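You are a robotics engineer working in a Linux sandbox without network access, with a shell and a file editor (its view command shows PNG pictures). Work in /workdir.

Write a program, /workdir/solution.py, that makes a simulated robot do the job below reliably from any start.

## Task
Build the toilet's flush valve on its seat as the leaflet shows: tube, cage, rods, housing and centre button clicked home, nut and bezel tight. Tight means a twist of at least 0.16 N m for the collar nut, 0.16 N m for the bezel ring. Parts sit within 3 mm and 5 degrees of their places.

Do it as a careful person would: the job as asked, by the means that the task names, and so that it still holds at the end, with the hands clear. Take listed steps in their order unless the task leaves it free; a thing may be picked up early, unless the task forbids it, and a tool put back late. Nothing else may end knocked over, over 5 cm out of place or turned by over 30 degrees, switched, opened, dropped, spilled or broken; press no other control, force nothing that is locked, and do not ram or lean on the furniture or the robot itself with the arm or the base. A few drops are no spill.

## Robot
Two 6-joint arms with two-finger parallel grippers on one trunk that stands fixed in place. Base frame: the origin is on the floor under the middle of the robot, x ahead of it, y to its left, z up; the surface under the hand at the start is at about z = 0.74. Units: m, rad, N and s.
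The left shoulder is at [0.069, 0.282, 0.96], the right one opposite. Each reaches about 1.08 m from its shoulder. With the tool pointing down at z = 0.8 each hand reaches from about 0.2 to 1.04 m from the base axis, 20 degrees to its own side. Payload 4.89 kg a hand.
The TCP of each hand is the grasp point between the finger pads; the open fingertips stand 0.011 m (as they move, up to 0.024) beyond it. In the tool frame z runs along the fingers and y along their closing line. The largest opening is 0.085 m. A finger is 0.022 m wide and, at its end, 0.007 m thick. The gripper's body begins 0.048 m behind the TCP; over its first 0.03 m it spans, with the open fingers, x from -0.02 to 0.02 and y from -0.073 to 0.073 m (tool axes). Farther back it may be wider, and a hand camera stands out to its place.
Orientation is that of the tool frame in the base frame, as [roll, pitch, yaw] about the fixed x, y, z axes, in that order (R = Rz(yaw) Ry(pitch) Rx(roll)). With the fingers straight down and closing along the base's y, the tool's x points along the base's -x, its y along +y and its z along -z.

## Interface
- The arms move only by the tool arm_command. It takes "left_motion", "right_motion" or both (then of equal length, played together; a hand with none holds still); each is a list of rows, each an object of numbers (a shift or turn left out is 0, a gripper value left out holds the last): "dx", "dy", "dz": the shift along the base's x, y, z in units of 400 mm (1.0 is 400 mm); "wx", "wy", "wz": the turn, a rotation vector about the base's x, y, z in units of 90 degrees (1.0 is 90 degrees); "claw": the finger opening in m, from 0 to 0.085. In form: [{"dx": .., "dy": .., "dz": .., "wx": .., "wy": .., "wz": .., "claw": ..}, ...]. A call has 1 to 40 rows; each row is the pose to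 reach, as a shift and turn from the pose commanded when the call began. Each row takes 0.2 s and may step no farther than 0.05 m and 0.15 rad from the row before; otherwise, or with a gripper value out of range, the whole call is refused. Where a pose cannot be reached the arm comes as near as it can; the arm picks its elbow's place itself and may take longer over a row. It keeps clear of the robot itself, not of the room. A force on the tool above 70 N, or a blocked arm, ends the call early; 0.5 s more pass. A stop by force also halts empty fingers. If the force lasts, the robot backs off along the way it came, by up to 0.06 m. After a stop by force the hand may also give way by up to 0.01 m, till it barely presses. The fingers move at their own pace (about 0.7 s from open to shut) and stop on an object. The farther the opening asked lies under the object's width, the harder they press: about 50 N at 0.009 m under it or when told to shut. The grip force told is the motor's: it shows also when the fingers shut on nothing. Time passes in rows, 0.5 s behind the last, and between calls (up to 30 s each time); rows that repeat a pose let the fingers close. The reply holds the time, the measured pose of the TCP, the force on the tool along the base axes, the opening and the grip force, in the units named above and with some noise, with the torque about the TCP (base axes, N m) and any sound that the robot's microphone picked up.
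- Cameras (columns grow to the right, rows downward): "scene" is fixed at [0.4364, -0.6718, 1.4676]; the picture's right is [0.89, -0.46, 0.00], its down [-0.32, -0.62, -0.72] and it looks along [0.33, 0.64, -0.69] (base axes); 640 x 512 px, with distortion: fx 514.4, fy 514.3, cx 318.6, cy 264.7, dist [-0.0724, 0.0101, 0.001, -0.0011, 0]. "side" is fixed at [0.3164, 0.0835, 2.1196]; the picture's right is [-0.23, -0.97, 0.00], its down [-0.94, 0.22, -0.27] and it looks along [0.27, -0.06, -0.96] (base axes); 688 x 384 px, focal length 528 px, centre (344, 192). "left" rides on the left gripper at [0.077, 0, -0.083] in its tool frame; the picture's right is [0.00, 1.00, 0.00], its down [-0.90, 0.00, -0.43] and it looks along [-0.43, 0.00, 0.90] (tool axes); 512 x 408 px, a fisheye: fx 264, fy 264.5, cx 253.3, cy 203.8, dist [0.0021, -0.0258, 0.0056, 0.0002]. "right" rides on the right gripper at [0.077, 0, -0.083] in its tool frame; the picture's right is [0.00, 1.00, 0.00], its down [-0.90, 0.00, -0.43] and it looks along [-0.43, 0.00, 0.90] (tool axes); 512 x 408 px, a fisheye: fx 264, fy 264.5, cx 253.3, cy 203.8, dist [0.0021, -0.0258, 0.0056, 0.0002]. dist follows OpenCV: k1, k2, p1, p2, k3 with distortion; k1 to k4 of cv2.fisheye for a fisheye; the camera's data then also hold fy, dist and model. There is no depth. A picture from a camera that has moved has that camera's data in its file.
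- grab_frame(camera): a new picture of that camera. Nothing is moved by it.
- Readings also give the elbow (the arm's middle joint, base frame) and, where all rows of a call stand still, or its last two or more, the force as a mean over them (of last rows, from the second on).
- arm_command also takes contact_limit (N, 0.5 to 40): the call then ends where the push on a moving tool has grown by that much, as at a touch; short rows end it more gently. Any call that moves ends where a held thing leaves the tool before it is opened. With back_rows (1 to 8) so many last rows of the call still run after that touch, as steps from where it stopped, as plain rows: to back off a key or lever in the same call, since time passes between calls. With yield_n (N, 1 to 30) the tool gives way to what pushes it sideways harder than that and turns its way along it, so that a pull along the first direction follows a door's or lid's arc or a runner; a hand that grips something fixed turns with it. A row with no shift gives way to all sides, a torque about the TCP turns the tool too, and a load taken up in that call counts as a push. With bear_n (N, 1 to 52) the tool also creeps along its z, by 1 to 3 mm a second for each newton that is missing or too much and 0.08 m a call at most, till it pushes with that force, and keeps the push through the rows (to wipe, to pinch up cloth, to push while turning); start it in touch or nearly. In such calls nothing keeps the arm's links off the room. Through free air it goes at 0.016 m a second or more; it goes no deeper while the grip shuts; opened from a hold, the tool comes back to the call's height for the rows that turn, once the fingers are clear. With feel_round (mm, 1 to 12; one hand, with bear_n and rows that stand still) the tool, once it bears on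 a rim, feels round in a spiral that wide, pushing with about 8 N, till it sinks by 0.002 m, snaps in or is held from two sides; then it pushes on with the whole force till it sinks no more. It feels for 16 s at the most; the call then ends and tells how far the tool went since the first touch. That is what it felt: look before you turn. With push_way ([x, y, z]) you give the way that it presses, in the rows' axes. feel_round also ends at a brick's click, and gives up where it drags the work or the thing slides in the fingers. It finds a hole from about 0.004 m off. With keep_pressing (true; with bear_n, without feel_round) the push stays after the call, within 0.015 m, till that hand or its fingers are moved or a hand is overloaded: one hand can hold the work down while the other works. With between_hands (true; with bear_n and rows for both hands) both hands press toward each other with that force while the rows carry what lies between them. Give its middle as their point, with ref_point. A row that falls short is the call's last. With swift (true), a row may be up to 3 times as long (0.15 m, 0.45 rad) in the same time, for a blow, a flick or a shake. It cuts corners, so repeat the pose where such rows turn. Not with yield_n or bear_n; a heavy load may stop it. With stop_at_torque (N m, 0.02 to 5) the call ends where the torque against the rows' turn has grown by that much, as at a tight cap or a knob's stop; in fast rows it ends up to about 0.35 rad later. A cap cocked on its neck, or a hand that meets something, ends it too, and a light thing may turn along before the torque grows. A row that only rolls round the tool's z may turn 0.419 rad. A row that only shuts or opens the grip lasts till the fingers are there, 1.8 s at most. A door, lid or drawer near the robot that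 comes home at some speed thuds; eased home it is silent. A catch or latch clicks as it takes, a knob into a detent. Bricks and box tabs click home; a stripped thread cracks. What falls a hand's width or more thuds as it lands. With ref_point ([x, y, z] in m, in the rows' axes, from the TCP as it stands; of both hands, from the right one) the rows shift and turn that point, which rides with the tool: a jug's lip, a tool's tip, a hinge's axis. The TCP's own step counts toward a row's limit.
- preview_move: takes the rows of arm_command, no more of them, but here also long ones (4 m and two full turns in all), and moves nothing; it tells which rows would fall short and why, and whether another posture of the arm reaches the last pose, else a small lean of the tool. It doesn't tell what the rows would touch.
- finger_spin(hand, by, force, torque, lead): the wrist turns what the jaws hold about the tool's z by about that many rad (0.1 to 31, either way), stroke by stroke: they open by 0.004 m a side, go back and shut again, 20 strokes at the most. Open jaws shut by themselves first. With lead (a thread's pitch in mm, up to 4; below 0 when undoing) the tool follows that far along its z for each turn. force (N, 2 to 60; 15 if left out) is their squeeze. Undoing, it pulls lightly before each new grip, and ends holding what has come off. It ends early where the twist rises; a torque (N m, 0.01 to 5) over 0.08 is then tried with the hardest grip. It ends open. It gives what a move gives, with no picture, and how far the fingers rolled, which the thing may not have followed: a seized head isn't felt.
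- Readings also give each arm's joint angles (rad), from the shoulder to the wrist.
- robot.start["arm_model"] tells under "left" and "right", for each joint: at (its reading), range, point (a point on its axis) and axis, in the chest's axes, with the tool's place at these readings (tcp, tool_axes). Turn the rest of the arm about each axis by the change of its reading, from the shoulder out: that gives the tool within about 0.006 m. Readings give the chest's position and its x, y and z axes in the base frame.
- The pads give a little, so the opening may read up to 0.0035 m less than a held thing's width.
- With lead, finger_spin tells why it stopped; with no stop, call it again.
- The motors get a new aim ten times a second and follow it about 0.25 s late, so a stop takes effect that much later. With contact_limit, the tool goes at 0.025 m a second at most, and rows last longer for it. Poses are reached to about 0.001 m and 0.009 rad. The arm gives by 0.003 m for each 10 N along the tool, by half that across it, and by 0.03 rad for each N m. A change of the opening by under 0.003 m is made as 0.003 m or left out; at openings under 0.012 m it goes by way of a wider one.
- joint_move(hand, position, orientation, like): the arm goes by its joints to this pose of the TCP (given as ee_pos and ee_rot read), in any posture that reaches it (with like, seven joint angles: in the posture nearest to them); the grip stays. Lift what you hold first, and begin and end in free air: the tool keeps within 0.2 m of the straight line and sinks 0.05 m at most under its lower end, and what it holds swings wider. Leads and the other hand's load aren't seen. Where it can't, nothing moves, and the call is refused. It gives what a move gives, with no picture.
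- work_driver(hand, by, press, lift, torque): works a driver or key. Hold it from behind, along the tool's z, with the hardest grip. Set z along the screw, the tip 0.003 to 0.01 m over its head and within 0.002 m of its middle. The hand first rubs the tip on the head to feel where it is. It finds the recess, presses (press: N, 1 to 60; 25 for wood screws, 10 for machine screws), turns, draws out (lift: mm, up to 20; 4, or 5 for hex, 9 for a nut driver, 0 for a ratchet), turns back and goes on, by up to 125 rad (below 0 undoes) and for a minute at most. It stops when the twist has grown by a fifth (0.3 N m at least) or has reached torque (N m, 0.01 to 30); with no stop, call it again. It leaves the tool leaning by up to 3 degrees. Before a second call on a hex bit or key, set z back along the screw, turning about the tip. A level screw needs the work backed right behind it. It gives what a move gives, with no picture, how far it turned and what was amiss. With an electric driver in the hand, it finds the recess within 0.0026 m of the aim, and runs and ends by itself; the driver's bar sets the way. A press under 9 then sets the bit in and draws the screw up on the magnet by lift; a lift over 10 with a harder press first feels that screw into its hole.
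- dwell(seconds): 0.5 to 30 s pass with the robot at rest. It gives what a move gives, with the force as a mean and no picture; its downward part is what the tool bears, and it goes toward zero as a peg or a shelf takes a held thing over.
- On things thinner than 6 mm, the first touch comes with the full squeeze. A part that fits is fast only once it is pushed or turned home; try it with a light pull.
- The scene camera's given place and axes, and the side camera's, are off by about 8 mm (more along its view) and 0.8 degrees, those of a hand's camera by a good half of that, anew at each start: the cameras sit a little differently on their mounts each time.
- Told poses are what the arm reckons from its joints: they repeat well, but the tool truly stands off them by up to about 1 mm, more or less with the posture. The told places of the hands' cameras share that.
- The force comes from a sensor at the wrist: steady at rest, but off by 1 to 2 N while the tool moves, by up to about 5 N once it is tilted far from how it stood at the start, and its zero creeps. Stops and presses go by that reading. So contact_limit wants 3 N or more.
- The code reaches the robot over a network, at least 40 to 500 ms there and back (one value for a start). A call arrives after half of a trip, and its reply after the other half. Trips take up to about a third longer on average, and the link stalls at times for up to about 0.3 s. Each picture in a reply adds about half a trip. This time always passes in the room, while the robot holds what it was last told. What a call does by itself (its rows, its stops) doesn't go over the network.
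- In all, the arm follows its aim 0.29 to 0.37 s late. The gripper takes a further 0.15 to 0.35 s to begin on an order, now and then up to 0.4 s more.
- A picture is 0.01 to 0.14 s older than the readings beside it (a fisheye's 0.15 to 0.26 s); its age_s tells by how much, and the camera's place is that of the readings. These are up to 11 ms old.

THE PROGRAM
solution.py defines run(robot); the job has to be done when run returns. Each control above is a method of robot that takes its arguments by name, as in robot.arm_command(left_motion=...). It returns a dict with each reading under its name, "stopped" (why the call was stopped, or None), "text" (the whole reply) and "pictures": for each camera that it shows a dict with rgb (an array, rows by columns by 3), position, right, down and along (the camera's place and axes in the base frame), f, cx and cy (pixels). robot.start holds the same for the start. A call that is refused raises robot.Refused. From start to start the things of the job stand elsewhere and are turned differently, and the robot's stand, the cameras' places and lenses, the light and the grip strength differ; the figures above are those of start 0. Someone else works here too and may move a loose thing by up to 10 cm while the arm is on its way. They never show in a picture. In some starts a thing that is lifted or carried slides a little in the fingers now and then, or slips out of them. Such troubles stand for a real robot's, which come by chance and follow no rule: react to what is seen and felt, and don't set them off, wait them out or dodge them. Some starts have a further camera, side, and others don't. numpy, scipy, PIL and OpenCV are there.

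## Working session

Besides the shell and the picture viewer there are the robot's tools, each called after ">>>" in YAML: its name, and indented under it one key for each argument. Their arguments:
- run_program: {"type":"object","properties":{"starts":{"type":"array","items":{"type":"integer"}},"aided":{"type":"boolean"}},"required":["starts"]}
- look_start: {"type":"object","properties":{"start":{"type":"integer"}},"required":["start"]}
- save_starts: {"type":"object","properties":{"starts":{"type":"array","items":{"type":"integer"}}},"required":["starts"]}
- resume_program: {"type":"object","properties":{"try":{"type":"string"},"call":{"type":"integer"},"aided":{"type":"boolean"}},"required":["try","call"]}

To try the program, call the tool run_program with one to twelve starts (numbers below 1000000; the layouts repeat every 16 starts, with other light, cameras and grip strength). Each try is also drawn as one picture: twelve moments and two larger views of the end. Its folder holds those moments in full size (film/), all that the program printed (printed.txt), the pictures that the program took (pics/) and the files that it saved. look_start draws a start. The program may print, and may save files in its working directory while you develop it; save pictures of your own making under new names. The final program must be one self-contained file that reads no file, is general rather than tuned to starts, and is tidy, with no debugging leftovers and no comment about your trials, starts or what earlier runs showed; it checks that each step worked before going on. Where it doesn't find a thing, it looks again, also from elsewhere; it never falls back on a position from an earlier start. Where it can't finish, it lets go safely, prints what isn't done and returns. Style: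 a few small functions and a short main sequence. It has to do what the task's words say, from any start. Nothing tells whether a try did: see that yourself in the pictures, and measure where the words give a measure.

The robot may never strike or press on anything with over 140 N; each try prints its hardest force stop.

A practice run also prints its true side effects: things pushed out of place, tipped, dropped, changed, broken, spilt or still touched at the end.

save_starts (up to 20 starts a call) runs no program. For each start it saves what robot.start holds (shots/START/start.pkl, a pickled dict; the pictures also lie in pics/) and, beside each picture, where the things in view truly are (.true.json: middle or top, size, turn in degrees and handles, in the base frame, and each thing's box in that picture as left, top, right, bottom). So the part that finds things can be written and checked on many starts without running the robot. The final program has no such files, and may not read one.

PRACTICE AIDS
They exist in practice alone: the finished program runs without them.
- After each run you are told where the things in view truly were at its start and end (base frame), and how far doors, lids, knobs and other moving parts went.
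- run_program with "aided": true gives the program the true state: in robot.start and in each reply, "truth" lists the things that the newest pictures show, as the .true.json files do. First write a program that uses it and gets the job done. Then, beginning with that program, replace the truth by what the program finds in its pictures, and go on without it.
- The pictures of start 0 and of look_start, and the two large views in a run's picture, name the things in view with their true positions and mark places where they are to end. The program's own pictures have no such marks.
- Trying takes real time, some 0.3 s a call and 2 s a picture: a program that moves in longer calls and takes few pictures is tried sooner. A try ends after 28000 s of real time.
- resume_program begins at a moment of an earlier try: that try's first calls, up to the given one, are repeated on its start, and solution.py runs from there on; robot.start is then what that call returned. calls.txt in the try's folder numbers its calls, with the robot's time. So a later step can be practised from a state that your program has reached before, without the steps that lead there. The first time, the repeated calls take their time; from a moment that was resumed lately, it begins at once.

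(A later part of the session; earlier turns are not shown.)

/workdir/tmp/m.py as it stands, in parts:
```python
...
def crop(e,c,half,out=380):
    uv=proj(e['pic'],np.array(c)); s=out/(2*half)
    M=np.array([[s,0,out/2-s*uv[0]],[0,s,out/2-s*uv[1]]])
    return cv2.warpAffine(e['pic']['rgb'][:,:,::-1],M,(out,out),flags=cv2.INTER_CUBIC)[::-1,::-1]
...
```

View /workdir/runs/040_start94/film.png

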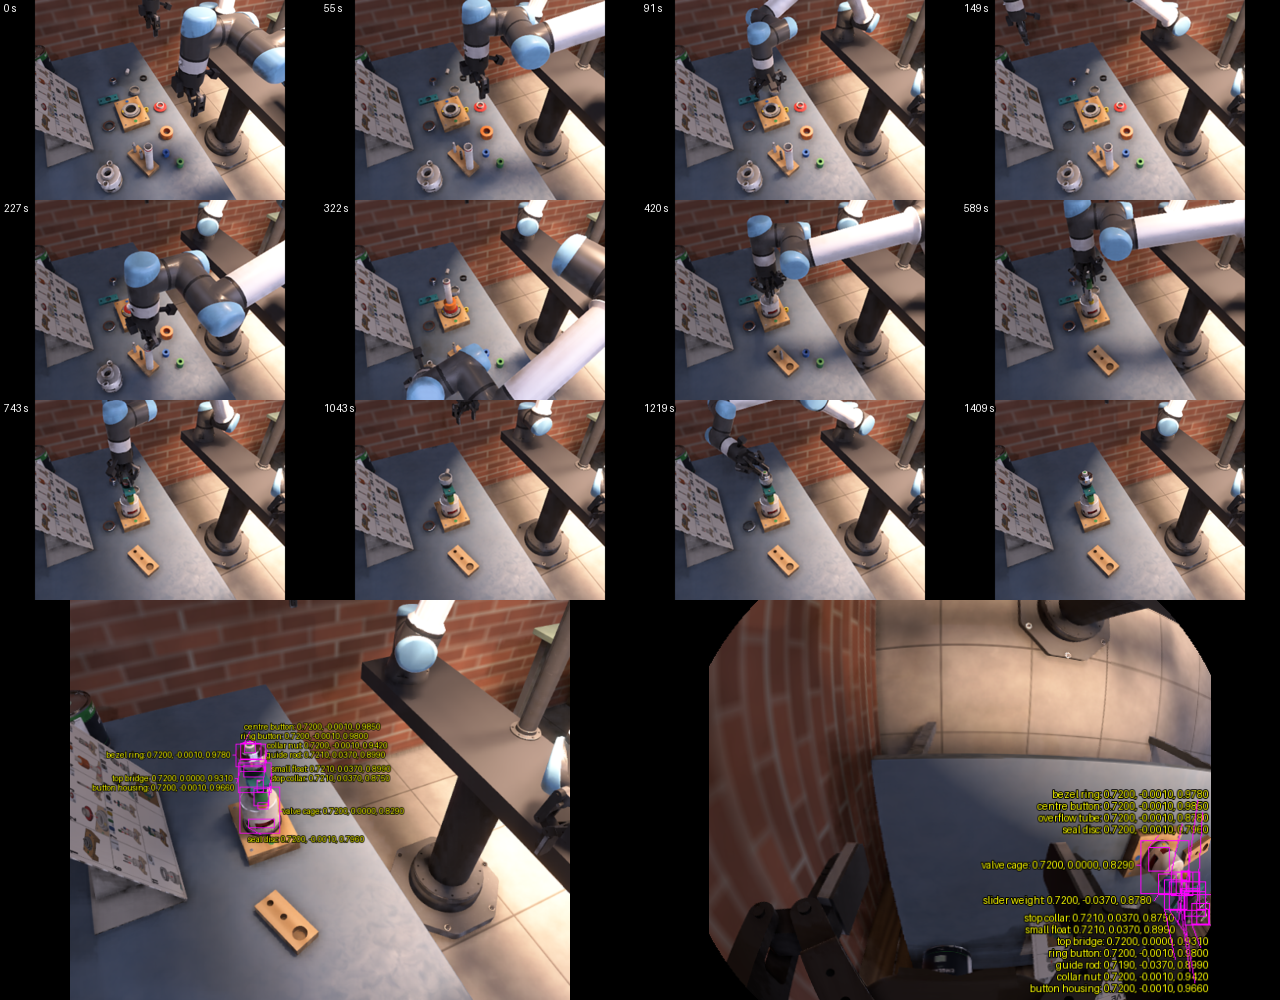

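View /workdir/runs/040_start95/film.png

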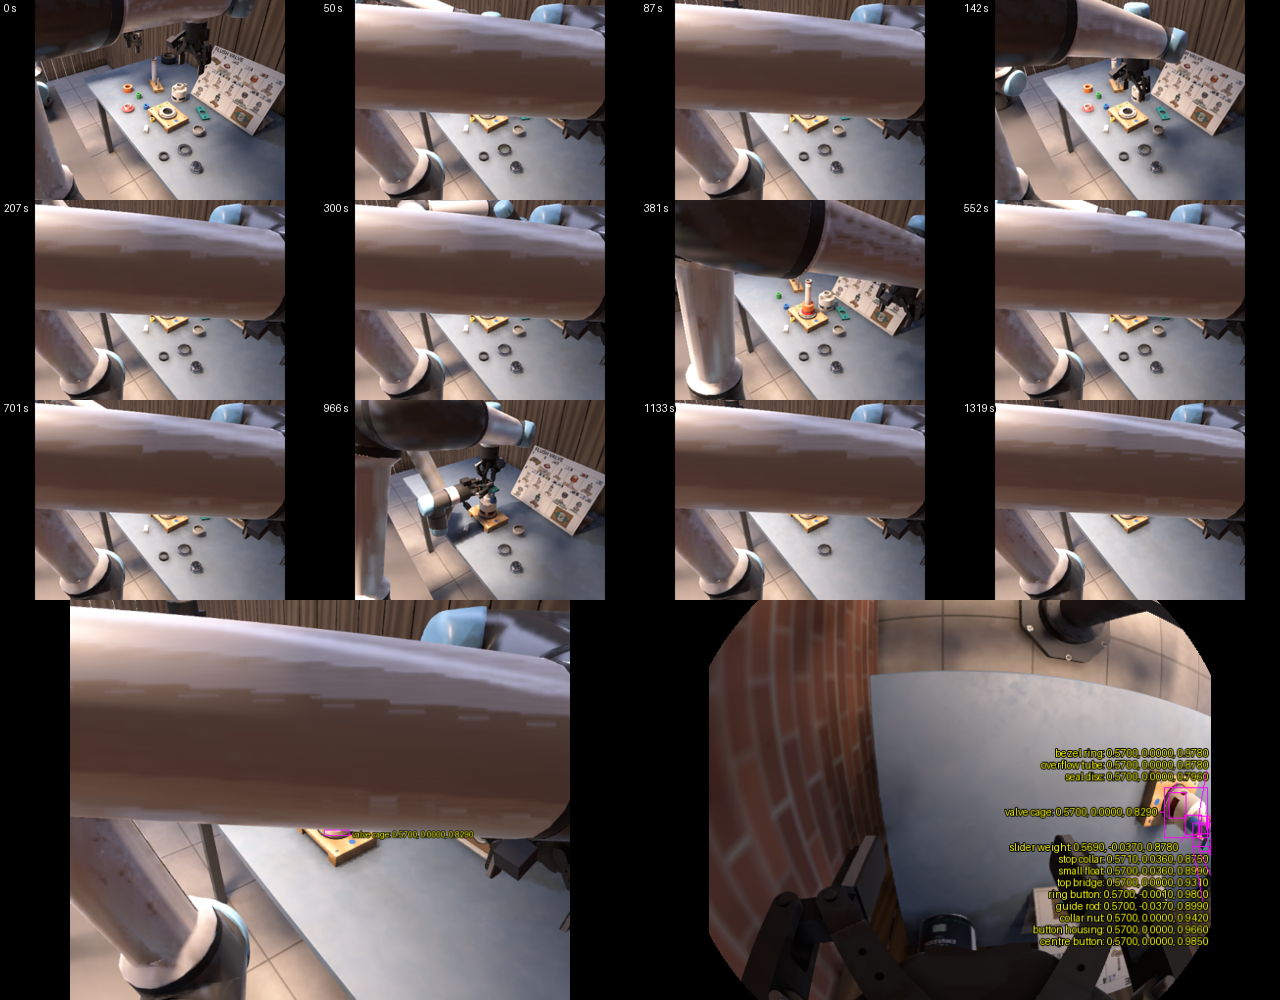

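```bash
cd /workdir; ls runs/040_start94; head -c 1500 runs/040_start94/calls.txt; ls tmp/*.py | tr '\n' ' '
```

```text
calls.txt
film
film.png
pics
printed.txt
solution.py
1 4.7 s arm_command
2 8.8 s arm_command
3 8.9 s grab_frame
4 16.1 s arm_command
5 16.2 s grab_frame
6 22.6 s arm_command
7 22.7 s grab_frame
8 29.1 s arm_command
9 29.3 s grab_frame
10 33.5 s arm_command
11 33.6 s grab_frame
12 42.4 s arm_command
13 47.1 s arm_command
14 47.2 s grab_frame
15 55.2 s arm_command
16 55.4 s grab_frame
17 58.8 s arm_command
18 58.9 s grab_frame
19 62.5 s arm_command
20 62.6 s grab_frame
21 67.0 s arm_command
22 67.1 s grab_frame
23 70.5 s arm_command
24 70.7 s grab_frame
25 74.0 s arm_command
26 74.2 s grab_frame
27 83.3 s arm_command
28 90.9 s arm_command
29 91.0 s grab_frame
30 97.4 s arm_command
31 97.5 s grab_frame
32 103.9 s arm_command
33 104.0 s grab_frame
34 112.8 s arm_command
35 115.4 s arm_command
36 115.5 s grab_frame
37 124.3 s arm_command
38 129.0 s arm_command
39 129.2 s grab_frame
40 137.2 s arm_command
41 137.3 s grab_frame
42 140.7 s arm_command
43 140.8 s grab_frame
44 144.2 s arm_command
45 144.3 s grab_frame
46 148.7 s arm_command
47 148.8 s grab_frame
48 152.4 s arm_command
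49 152.6 s grab_frame
50 156.0 s arm_command
51 156.1 s grab_frame
52 189.8 s arm_command
53 197.9 s arm_command
54 198.1 s grab_frame
55 203.3 s arm_command
56 205.0 s arm_command
57 207.6 s arm_command
58 211.5 s arm_command
59 211.7 s grab_frame
60 214.1 s arm_command
61 214.2 s grab_frame
62 216.0 s arm_command
63 218.2 s arm_command
64 219.5 s arm_command
65 221.8 s arm_command
66 227.2 s arm_command
67 227.3 s grab_frame
68 232.5 s arm_command
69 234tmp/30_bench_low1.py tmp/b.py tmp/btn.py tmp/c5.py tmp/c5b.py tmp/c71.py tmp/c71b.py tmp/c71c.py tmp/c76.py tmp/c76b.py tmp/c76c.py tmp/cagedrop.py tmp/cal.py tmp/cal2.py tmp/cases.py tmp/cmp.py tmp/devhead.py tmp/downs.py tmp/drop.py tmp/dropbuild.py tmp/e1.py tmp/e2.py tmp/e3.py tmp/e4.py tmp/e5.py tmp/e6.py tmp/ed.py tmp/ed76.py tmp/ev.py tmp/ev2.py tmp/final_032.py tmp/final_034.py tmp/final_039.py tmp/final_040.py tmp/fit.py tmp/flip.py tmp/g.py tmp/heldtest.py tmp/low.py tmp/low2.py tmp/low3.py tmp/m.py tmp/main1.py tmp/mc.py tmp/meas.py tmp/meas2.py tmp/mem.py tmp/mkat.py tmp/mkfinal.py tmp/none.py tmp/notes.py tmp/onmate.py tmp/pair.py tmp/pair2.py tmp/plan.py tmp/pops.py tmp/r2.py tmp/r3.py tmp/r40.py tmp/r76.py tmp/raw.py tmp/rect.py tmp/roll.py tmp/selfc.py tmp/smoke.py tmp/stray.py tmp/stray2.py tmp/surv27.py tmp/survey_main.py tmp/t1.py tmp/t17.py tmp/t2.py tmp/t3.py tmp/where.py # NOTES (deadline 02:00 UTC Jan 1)
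```

>>> run_program:
  starts: [96,97,98,99,100,101,102,103]

```text
start 96: the program ran to its end; ended at 1333 s after 382 calls; force stops 0; side effects: none; picture: runs/041_start96/film.png
truly, at the start (base frame, m): seal disc middle [0.607, 0.266, 0.752], turned -152.0 degrees; ring float middle [0.705, 0.381, 0.755], turned -63.0 degrees; stop collar middle [0.716, 0.216, 0.748], turned -1.0 degrees; small float middle [0.727, 0.297, 0.756], turned -145.0 degrees; slider weight middle [0.921, -0.013, 0.751], turned -13.0 degrees; top bridge middle [0.654, -0.363, 0.745], turned -90.0 degrees; ring button middle [0.699, -0.199, 0.754], turned -159.0 degrees; overflow tube middle [0.854, 0.23, 0.83], turned -118.0 degrees; valve cage middle [0.592, -0.041, 0.786], turned -168.0 degrees; guide rod middle [0.832, 0.188, 0.787], turned -118.0 degrees; guide rod middle [0.812, 0.151, 0.787], turned -118.0 degrees; collar nut middle [0.556, -0.288, 0.746], turned 149.0 degrees; button housing middle [0.906, -0.25, 0.756], turned 161.0 degrees; centre button middle [0.928, -0.168, 0.75], turned 60.0 degrees; bezel ring middle [0.849, -0.133, 0.747], turned 38.0 degrees; parts holder middle [0.835, 0.193, 0.751], turned -118.0 degrees
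truly, at the end (base frame, m): seal disc middle [0.72, -0.05, 0.796], turned -172.0 degrees; ring float middle [0.721, -0.05, 0.823], turned -13.0 degrees; stop collar middle [0.72, -0.013, 0.875], turned -77.0 degrees; small float middle [0.72, -0.013, 0.899], turned 139.0 degrees; slider weight middle [0.719, -0.087, 0.878], turned 69.0 degrees; top bridge middle [0.72, -0.05, 0.931], turned 88.0 degrees; ring button middle [0.72, -0.05, 0.98], turned -154.0 degrees; overflow tube middle [0.72, -0.05, 0.878], turned -142.0 degrees; valve cage middle [0.72, -0.05, 0.829], turned -91.0 degrees; guide rod middle [0.72, -0.087, 0.899], turned -31.0 degrees; guide rod middle [0.72, -0.013, 0.899], turned 149.0 degrees; collar nut middle [0.72, -0.05, 0.942], turned -148.0 degrees; button housing middle [0.72, -0.05, 0.966], turned -178.0 degrees; centre button middle [0.72, -0.05, 0.985], turned 116.0 degrees; bezel ring middle [0.72, -0.05, 0.978], turned 52.0 degrees
The valve is built.

start 97: the program ran to its end; ended at 1276 s after 379 calls; force stops 0; side effects: none; picture: runs/041_start97/film.png
truly, at the start (base frame, m): seal disc middle [0.469, 0.324, 0.752], turned 92.0 degrees; ring float middle [0.659, 0.192, 0.755], turned -168.0 degrees; stop collar middle [0.85, 0.345, 0.748], turned 127.0 degrees; small float middle [0.672, 0.292, 0.756], turned 114.0 degrees; slider weight middle [0.488, 0.445, 0.751], turned -157.0 degrees; top bridge middle [0.502, -0.017, 0.745], turned 137.0 degrees; ring button middle [0.422, -0.248, 0.754], turned 174.0 degrees; overflow tube middle [0.582, 0.477, 0.83], turned -74.0 degrees; valve cage middle [0.569, 0.296, 0.786], turned -89.0 degrees; guide rod middle [0.595, 0.431, 0.787], turned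 -74.0 degrees; guide rod middle [0.607, 0.39, 0.787], turned -74.0 degrees; collar nut middle [0.449, 0.206, 0.746], turned -108.0 degrees; button housing middle [0.663, 0.093, 0.756], turned 83.0 degrees; centre button middle [0.4, -0.041, 0.75], turned -23.0 degrees; bezel ring middle [0.571, -0.124, 0.747], turned -161.0 degrees; parts holder middle [0.593, 0.436, 0.751], turned -74.0 degrees
truly, at the end (base frame, m): seal disc middle [0.57, 0.101, 0.796], turned 86.0 degrees; ring float middle [0.57, 0.101, 0.823], turned 144.0 degrees; stop collar middle [0.569, 0.137, 0.875], turned 52.0 degrees; small float middle [0.57, 0.137, 0.899], turned 40.0 degrees; slider weight middle [0.57, 0.063, 0.878], turned -97.0 degrees; top bridge middle [0.57, 0.1, 0.931], turned -91.0 degrees; ring button middle [0.569, 0.101, 0.98], turned -157.0 degrees; overflow tube middle [0.57, 0.101, 0.878], turned -98.0 degrees; valve cage middle [0.57, 0.1, 0.829], turned -90.0 degrees; guide rod middle [0.57, 0.063, 0.899], turned -15.0 degrees; guide rod middle [0.57, 0.137, 0.899], turned 150.0 degrees; collar nut middle [0.57, 0.101, 0.942], turned -121.0 degrees; button housing middle [0.57, 0.101, 0.966], turned -53.0 degrees; centre button middle [0.57, 0.101, 0.985], turned -46.0 degrees; bezel ring middle [0.57, 0.101, 0.978], turned -139.0 degrees; parts holder middle [0.593, 0.436, 0.751], turned -74.0 degrees
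Trying again: the top bridge slipped out of the fingers.
The valve is built.

start 98: the program ran to its end; ended at 1423 s after 414 calls; force stops 0; side effects: none; picture: runs/041_start98/film.png
truly, at the start (base frame, m): seal disc middle [0.527, 0.156, 0.752], turned -96.0 degrees; ring float middle [0.504, 0.047, 0.755], turned 36.0 degrees; stop collar middle [0.53, 0.281, 0.748], turned 165.0 degrees; small float middle [0.748, 0.29, 0.756], turned -94.0 degrees; slider weight middle [0.46, 0.294, 0.751], turned 76.0 degrees; top bridge middle [0.481, -0.163, 0.745], turned 65.0 degrees; ring button middle [0.586, -0.221, 0.754], turned 97.0 degrees; overflow tube middle [0.629, 0.316, 0.83], turned -96.0 degrees; valve cage middle [0.529, 0.406, 0.786], turned 5.0 degrees; guide rod middle [0.624, 0.268, 0.787], turned -96.0 degrees; guide rod middle [0.619, 0.226, 0.787], turned -96.0 degrees; collar nut middle [0.692, -0.191, 0.746], turned 117.0 degrees; button housing middle [0.746, -0.341, 0.756], turned -17.0 degrees; centre button middle [0.723, -0.023, 0.75], turned -51.0 degrees; bezel ring middle [0.736, 0.091, 0.747], turned -86.0 degrees; parts holder middle [0.624, 0.274, 0.751], turned -96.0 degrees
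truly, at the end (base frame, m): seal disc middle [0.62, -0.001, 0.796], turned -97.0 degrees; ring float middle [0.62, -0.001, 0.823], turned -113.0 degrees; stop collar middle [0.62, 0.037, 0.875], turned 179.0 degrees; small float middle [0.62, 0.037, 0.899], turned 177.0 degrees; slider weight middle [0.62, -0.037, 0.878], turned 136.0 degrees; top bridge middle [0.62, 0.0, 0.931], turned 90.0 degrees; ring button middle [0.62, 0.0, 0.98], turned 130.0 degrees; overflow tube middle [0.62, -0.001, 0.878], turned -123.0 degrees; valve cage middle [0.62, 0.0, 0.829], turned -90.0 degrees; guide rod middle [0.62, -0.037, 0.899], turned -16.0 degrees; guide rod middle [0.62, 0.037, 0.899], turned 150.0 degrees; collar nut middle [0.62, -0.001, 0.942], turned 167.0 degrees; button housing middle [0.62, -0.001, 0.966], turned 15.0 degrees; centre button middle [0.62, -0.001, 0.985], turned -61.0 degrees; bezel ring middle [0.62, -0.001, 0.978], turned -90.0 degrees; parts holder middle [0.624, 0.274, 0.751], turned -96.0 degrees
Trying again: the slider weight is not where it was.
Trying again: the stop collar slipped out of the fingers.
The valve is built.

start 99: the program ran to its end; ended at 1710 s after 492 calls; force stops 0; side effects: none; picture: runs/041_start99/film.png
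truly, at the start (base frame, m): seal disc middle [0.549, -0.04, 0.752], turned -158.0 degrees; ring float middle [0.718, 0.287, 0.755], turned -103.0 degrees; stop collar middle [0.551, 0.28, 0.748], turned -79.0 degrees; small float middle [0.504, 0.352, 0.756], turned -31.0 degrees; slider weight middle [0.799, 0.266, 0.751], turned -178.0 degrees; top bridge middle [0.735, -0.287, 0.745], turned -42.0 degrees; ring button middle [0.537, -0.191, 0.754], turned -44.0 degrees; overflow tube middle [0.786, 0.446, 0.83], turned -86.0 degrees; valve cage middle [0.54, 0.133, 0.786], turned 91.0 degrees; guide rod middle [0.789, 0.398, 0.787], turned -86.0 degrees; guide rod middle [0.792, 0.356, 0.787], turned -86.0 degrees; collar nut middle [0.771, 0.001, 0.746], turned -144.0 degrees; button housing middle [0.824, 0.167, 0.756], turned -165.0 degrees; centre button middle [0.796, -0.067, 0.75], turned -161.0 degrees; bezel ring middle [0.643, -0.166, 0.747], turned -14.0 degrees; parts holder middle [0.789, 0.404, 0.751], turned -86.0 degrees
truly, at the end (base frame, m): seal disc middle [0.67, 0.1, 0.796], turned -147.0 degrees; ring float middle [0.67, 0.1, 0.823], turned -176.0 degrees; stop collar middle [0.671, 0.138, 0.875], turned -155.0 degrees; small float middle [0.671, 0.137, 0.899], turned -121.0 degrees; slider weight middle [0.669, 0.063, 0.878], turned -105.0 degrees; top bridge middle [0.67, 0.1, 0.931], turned 89.0 degrees; ring button middle [0.67, 0.1, 0.98], turned -29.0 degrees; overflow tube middle [0.67, 0.1, 0.878], turned -125.0 degrees; valve cage middle [0.67, 0.1, 0.829], turned 89.0 degrees; guide rod middle [0.669, 0.063, 0.899], turned -17.0 degrees; guide rod middle [0.671, 0.137, 0.899], turned 164.0 degrees; collar nut middle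 [0.67, 0.1, 0.942], turned -103.0 degrees; button housing middle [0.67, 0.1, 0.966], turned -167.0 degrees; centre button middle [0.67, 0.1, 0.985], turned -63.0 degrees; bezel ring middle [0.67, 0.1, 0.978], turned 7.0 degrees
Trying again: the overflow tube does not go down.
Trying again: the left hand did not get where it had to.
The valve is built.

start 100: the program ran to its end; ended at 1156 s after 344 calls; force stops 0; side effects: none; picture: runs/041_start100/film.png
truly, at the start (base frame, m): seal disc middle [0.787, 0.125, 0.752], turned 27.0 degrees; ring float middle [0.475, 0.111, 0.755], turned 146.0 degrees; stop collar middle [0.808, 0.391, 0.748], turned 38.0 degrees; small float middle [0.807, 0.271, 0.756], turned 175.0 degrees; slider weight middle [0.505, 0.372, 0.751], turned -139.0 degrees; top bridge middle [0.798, -0.066, 0.745], turned -175.0 degrees; ring button middle [0.483, -0.125, 0.754], turned -109.0 degrees; overflow tube middle [0.618, 0.386, 0.83], turned -61.0 degrees; valve cage middle [0.492, 0.238, 0.786], turned -2.0 degrees; guide rod middle [0.642, 0.344, 0.787], turned -61.0 degrees; guide rod middle [0.662, 0.308, 0.787], turned -61.0 degrees; collar nut middle [0.724, -0.311, 0.746], turned -117.0 degrees; button housing middle [0.556, -0.173, 0.756], turned 96.0 degrees; centre button middle [0.506, -0.041, 0.75], turned 79.0 degrees; bezel ring middle [0.723, -0.171, 0.747], turned 113.0 degrees; parts holder middle [0.639, 0.35, 0.751], turned -61.0 degrees
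truly, at the end (base frame, m): seal disc middle [0.62, 0.05, 0.796], turned 31.0 degrees; ring float middle [0.62, 0.049, 0.823], turned -91.0 degrees; stop collar middle [0.62, 0.087, 0.875], turned -52.0 degrees; small float middle [0.62, 0.087, 0.899], turned 100.0 degrees; slider weight middle [0.62, 0.013, 0.878], turned -79.0 degrees; top bridge middle [0.62, 0.05, 0.931], turned -90.0 degrees; ring button middle [0.62, 0.049, 0.98], turned -97.0 degrees; overflow tube middle [0.62, 0.05, 0.878], turned -89.0 degrees; valve cage middle [0.62, 0.05, 0.829], turned -90.0 degrees; guide rod middle [0.62, 0.013, 0.899], turned 15.0 degrees; guide rod middle [0.62, 0.087, 0.899], turned -105.0 degrees; collar nut middle [0.62, 0.05, 0.942], turned -61.0 degrees; button housing middle [0.62, 0.05, 0.966], turned 107.0 degrees; centre button middle [0.62, 0.05, 0.985], turned 72.0 degrees; bezel ring middle [0.62, 0.05, 0.978], turned 132.0 degrees; parts holder middle [0.639, 0.35, 0.751], turned -61.0 degrees
The valve is built.

start 101: the program ran to its end; ended at 1235 s after 369 calls; force stops 0; side effects: none; picture: runs/041_start101/film.png
truly, at the start (base frame, m): seal disc middle [0.46, 0.277, 0.752], turned -14.0 degrees; ring float middle [0.843, 0.241, 0.755], turned -4.0 degrees; stop collar middle [0.693, 0.356, 0.748], turned -153.0 degrees; small float middle [0.453, 0.115, 0.756], turned -83.0 degrees; slider weight middle [0.601, 0.344, 0.751], turned 103.0 degrees; top bridge middle [0.584, -0.265, 0.745], turned 133.0 degrees; ring button middle [0.489, -0.373, 0.754], turned 18.0 degrees; overflow tube middle [0.625, 0.26, 0.83], turned -89.0 degrees; valve cage middle [0.768, -0.041, 0.786], turned 118.0 degrees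; guide rod middle [0.627, 0.212, 0.787], turned -89.0 degrees; guide rod middle [0.628, 0.17, 0.787], turned -89.0 degrees; collar nut middle [0.525, 0.097, 0.746], turned -23.0 degrees; button housing middle [0.644, -0.386, 0.756], turned 173.0 degrees; centre button middle [0.685, -0.172, 0.75], turned -141.0 degrees; bezel ring middle [0.491, -0.075, 0.747], turned 92.0 degrees; parts holder middle [0.626, 0.218, 0.751], turned -89.0 degrees
truly, at the end (base frame, m): seal disc middle [0.619, -0.05, 0.796], turned -32.0 degrees; ring float middle [0.619, -0.051, 0.823], turned -22.0 degrees; stop collar middle [0.62, -0.013, 0.875], turned 133.0 degrees; small float middle [0.62, -0.013, 0.899], turned -143.0 degrees; slider weight middle [0.62, -0.087, 0.878], turned 178.0 degrees; top bridge middle [0.62, -0.05, 0.931], turned -90.0 degrees; ring button middle [0.619, -0.05, 0.98], turned 47.0 degrees; overflow tube middle [0.619, -0.05, 0.878], turned -111.0 degrees; valve cage middle [0.62, -0.05, 0.829], turned 90.0 degrees; guide rod middle [0.62, -0.087, 0.899], turned -60.0 degrees; guide rod middle [0.62, -0.013, 0.899], turned -105.0 degrees; collar nut middle [0.619, -0.05, 0.942], turned -34.0 degrees; button housing middle [0.619, -0.05, 0.966], turned -156.0 degrees; centre button middle [0.619, -0.05, 0.985], turned -59.0 degrees; bezel ring middle [0.619, -0.05, 0.978], turned 86.0 degrees
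The valve is built.

start 102: the program ran to its end; ended at 1291 s after 389 calls; force stops 0; side effects: none; picture: runs/041_start102/film.png
truly, at the start (base frame, m): seal disc middle [0.91, 0.394, 0.752], turned -76.0 degrees; ring float middle [0.623, 0.269, 0.755], turned 120.0 degrees; stop collar middle [0.535, 0.415, 0.748], turned -53.0 degrees; small float middle [0.817, 0.193, 0.756], turned -114.0 degrees; slider weight middle [0.566, 0.536, 0.751], turned -124.0 degrees; top bridge middle [0.555, -0.097, 0.745], turned 81.0 degrees; ring button middle [0.543, 0.064, 0.754], turned 125.0 degrees; overflow tube middle [0.765, 0.384, 0.83], turned -70.0 degrees; valve cage middle [0.816, 0.084, 0.786], turned -13.0 degrees; guide rod middle [0.782, 0.339, 0.787], turned -70.0 degrees; guide rod middle [0.796, 0.3, 0.787], turned -70.0 degrees; collar nut middle [0.587, -0.216, 0.746], turned 27.0 degrees; button housing middle [0.758, -0.028, 0.756], turned -87.0 degrees; centre button middle [0.816, -0.167, 0.75], turned -146.0 degrees; bezel ring middle [0.523, 0.155, 0.747], turned -73.0 degrees; parts holder middle [0.779, 0.345, 0.751], turned -70.0 degrees
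truly, at the end (base frame, m): seal disc middle [0.671, 0.1, 0.796], turned -72.0 degrees; ring float middle [0.67, 0.1, 0.823], turned 137.0 degrees; stop collar middle [0.671, 0.137, 0.875], turned -133.0 degrees; small float middle [0.671, 0.137, 0.899], turned 171.0 degrees; slider weight middle [0.67, 0.063, 0.878], turned -75.0 degrees; top bridge middle [0.67, 0.1, 0.931], turned 90.0 degrees; ring button middle [0.67, 0.099, 0.98], turned 123.0 degrees; overflow tube middle [0.671, 0.1, 0.878], turned -80.0 degrees; valve cage middle [0.67, 0.1, 0.829], turned -91.0 degrees; guide rod middle [0.67, 0.063, 0.899], turned 1.0 degrees; guide rod middle [0.67, 0.137, 0.899], turned -105.0 degrees; collar nut middle [0.671, 0.1, 0.942], turned 99.0 degrees; button housing middle [0.671, 0.1, 0.966], turned -58.0 degrees; centre button middle [0.671, 0.1, 0.985], turned -61.0 degrees; bezel ring middle [0.671, 0.1, 0.978], turned -68.0 degrees
The valve is built.

start 103: the program ran to its end; ended at 1198 s after 366 calls; force stops 0; side effects: none; picture: runs/041_start103/film.png
truly, at the start (base frame, m): seal disc middle [0.563, 0.062, 0.752], turned 159.0 degrees; ring float middle [0.648, 0.523, 0.755], turned 36.0 degrees; stop collar middle [0.808, 0.459, 0.748], turned -113.0 degrees; small float middle [0.694, 0.401, 0.756], turned 5.0 degrees; slider weight middle [0.643, 0.385, 0.751], turned 56.0 degrees; top bridge middle [0.774, -0.128, 0.745], turned -69.0 degrees; ring button middle [0.746, -0.329, 0.754], turned -110.0 degrees; overflow tube middle [0.786, 0.323, 0.83], turned -115.0 degrees; valve cage middle [0.603, 0.207, 0.786], turned 170.0 degrees; guide rod middle [0.766, 0.28, 0.787], turned -115.0 degrees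; guide rod middle [0.748, 0.242, 0.787], turned -115.0 degrees; collar nut middle [0.877, 0.201, 0.746], turned -175.0 degrees; button housing middle [0.637, -0.242, 0.756], turned 177.0 degrees; centre button middle [0.887, 0.018, 0.75], turned -44.0 degrees; bezel ring middle [0.654, -0.127, 0.747], turned 174.0 degrees; parts holder middle [0.768, 0.285, 0.751], turned -115.0 degrees
truly, at the end (base frame, m): seal disc middle [0.72, 0.05, 0.796], turned 178.0 degrees; ring float middle [0.719, 0.05, 0.823], turned 70.0 degrees; stop collar middle [0.72, 0.087, 0.875], turned 158.0 degrees; small float middle [0.72, 0.087, 0.899], turned -85.0 degrees; slider weight middle [0.72, 0.013, 0.878], turned 116.0 degrees; top bridge middle [0.719, 0.05, 0.931], turned 91.0 degrees; ring button middle [0.719, 0.05, 0.98], turned -81.0 degrees; overflow tube middle [0.72, 0.05, 0.878], turned -133.0 degrees; valve cage middle [0.72, 0.05, 0.829], turned 90.0 degrees; guide rod middle [0.72, 0.013, 0.899], turned -46.0 degrees; guide rod middle [0.72, 0.087, 0.899], turned 150.0 degrees; collar nut middle [0.72, 0.05, 0.942], turned 150.0 degrees; button housing middle [0.72, 0.05, 0.966], turned -153.0 degrees; centre button middle [0.72, 0.05, 0.985], turned 33.0 degrees; bezel ring middle [0.72, 0.05, 0.978], turned -164.0 degrees
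The valve is built.
```

```bash
cd /workdir
python - <<'E'
from PIL import Image, ImageDraw
W=Image.new('RGB',(1280,4*200*1+0)); 
W=Image.new('RGB',(1920,4*300))
for k,s in enumerate(range(96,104)):
    im=Image.open(f'runs/041_start{s}/film.png').convert('RGB'); im=im.crop((0,600,1280,1000)).resize((960,300))
    ImageDraw.Draw(im).text((4,4),str(s),fill='yellow'); W.paste(im,(960*(k%2),300*(k//2)))
W.save('tmp/ends.png')
E
cat runs/041_start99/printed.txt; sed -n 50,175p runs/041_start99/calls.txt | tr '\n' ';'; ls runs/041_start99/pics | grep png | head -70 | tr '\n' ' '
```

```text
Trying again: the overflow tube does not go down.
Trying again: the left hand did not get where it had to.
The valve is built.
50 154.6 s arm_command;51 154.6 s grab_frame;52 184.4 s arm_command;53 184.5 s grab_frame;54 189.7 s arm_command;55 191.4 s arm_command;56 193.9 s arm_command;57 198.9 s arm_command;58 199.0 s grab_frame;59 201.3 s arm_command;60 201.4 s grab_frame;61 203.1 s arm_command;62 205.1 s arm_command;63 206.6 s arm_command;64 208.8 s arm_command;65 217.1 s arm_command;66 223.2 s arm_command;67 223.3 s grab_frame;68 228.5 s arm_command;69 230.8 s arm_command;70 233.2 s arm_command;71 239.6 s arm_command;72 239.7 s grab_frame;73 242.0 s arm_command;74 242.0 s grab_frame;75 243.9 s arm_command;76 245.7 s arm_command;77 263.0 s arm_command;78 264.6 s arm_command;79 281.7 s arm_command;80 283.2 s arm_command;81 300.5 s arm_command;82 302.0 s arm_command;83 304.7 s arm_command;84 304.8 s grab_frame;85 307.1 s arm_command;86 307.1 s grab_frame;87 308.8 s arm_command;88 310.7 s arm_command;89 327.9 s arm_command;90 329.4 s arm_command;91 346.7 s arm_command;92 348.2 s arm_command;93 365.4 s arm_command;94 366.9 s arm_command;95 373.4 s arm_command;96 374.7 s arm_command;97 378.0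 s arm_command;98 378.1 s grab_frame;99 380.4 s arm_command;100 382.1 s arm_command;101 383.6 s arm_command;102 385.9 s arm_command;103 389.8 s arm_command;104 391.3 s arm_command;105 391.4 s grab_frame;106 394.3 s arm_command;107 395.8 s arm_command;108 395.9 s grab_frame;109 398.8 s arm_command;110 400.3 s arm_command;111 400.4 s grab_frame;112 404.3 s arm_command;113 405.7 s arm_command;114 405.8 s grab_frame;115 408.8 s arm_command;116 410.3 s arm_command;117 410.3 s grab_frame;118 413.3 s arm_command;119 414.8 s arm_command;120 414.8 s grab_frame;121 418.6 s arm_command;122 424.9 s arm_command;123 426.4 s arm_command;124 426.4 s grab_frame;125 429.4 s arm_command;126 430.9 s arm_command;127 430.9 s grab_frame;128 433.9 s arm_command;129 435.3 s arm_command;130 435.4 s grab_frame;131 439.3 s arm_command;132 440.9 s arm_command;133 440.9 s grab_frame;134 444.1 s arm_command;135 445.6 s arm_command;136 445.6 s grab_frame;137 448.6 s arm_command;138 450.1 s arm_command;139 450.1 s grab_frame;140 471.7 s arm_command;141 476.4 s arm_command;142 479.6 s arm_command;143 479.6 s grab_frame;144 484.4 s arm_command;145 487.6 s arm_command;146 487.6 s grab_frame;147 492.4 s arm_command;148 495.6 s arm_command;149 495.6 s grab_frame;150 511.8 s arm_command;151 518.7 s arm_command;152 518.8 s grab_frame;153 524.3 s arm_command;154 531.2 s arm_command;155 531.3 s grab_frame;156 536.8 s arm_command;157 543.7 s arm_command;158 543.8 s grab_frame;159 558.0 s arm_command;160 564.7 s arm_command;161 570.2 s arm_command;162 570.3 s grab_frame;163 575.7 s arm_command;164 581.2 s arm_command;165 581.3 s grab_frame;166 586.6 s arm_command;167 592.1 s arm_command;168 592.2 s grab_frame;169 609.8 s arm_command;170 615.1 s arm_command;171 617.7 s arm_command;172 617.8 s grab_frame;173 622.9 s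 arm_command;174 625.2 s arm_command;175 627.7 s arm_command;000_left.png 000_right.png 000_scene.png 000_side.png 005_left.png 008_left.png 011_left.png 014_left.png 016_left.png 020_left.png 023_left.png 025_left.png 028_left.png 030_left.png 033_left.png 035_left.png 040_right.png 043_right.png 046_right.png 050_right.png 054_right.png 057_right.png 059_right.png 061_right.png 064_right.png 066_right.png 068_right.png 071_right.png 077_right.png 079_right.png 087_left.png 093_left.png 095_left.png 109_left.png 111_left.png 126_left.png 134_left.png 137_left.png 140_left.png 143_left.png 147_left.png 150_left.png 154_right.png 158_right.png 161_right.png 164_right.png 167_right.png 170_right.png 175_left.png 178_left.png 181_left.png 185_left.png 188_left.png 192_left.png 196_right.png 200_right.png 203_right.png 208_left.png 213_left.png 215_left.png 227_left.png 229_left.png 236_left.png 242_left.png 244_left.png 255_left.png 257_left.png 265_left.png 270_left.png 272_left.png 
```

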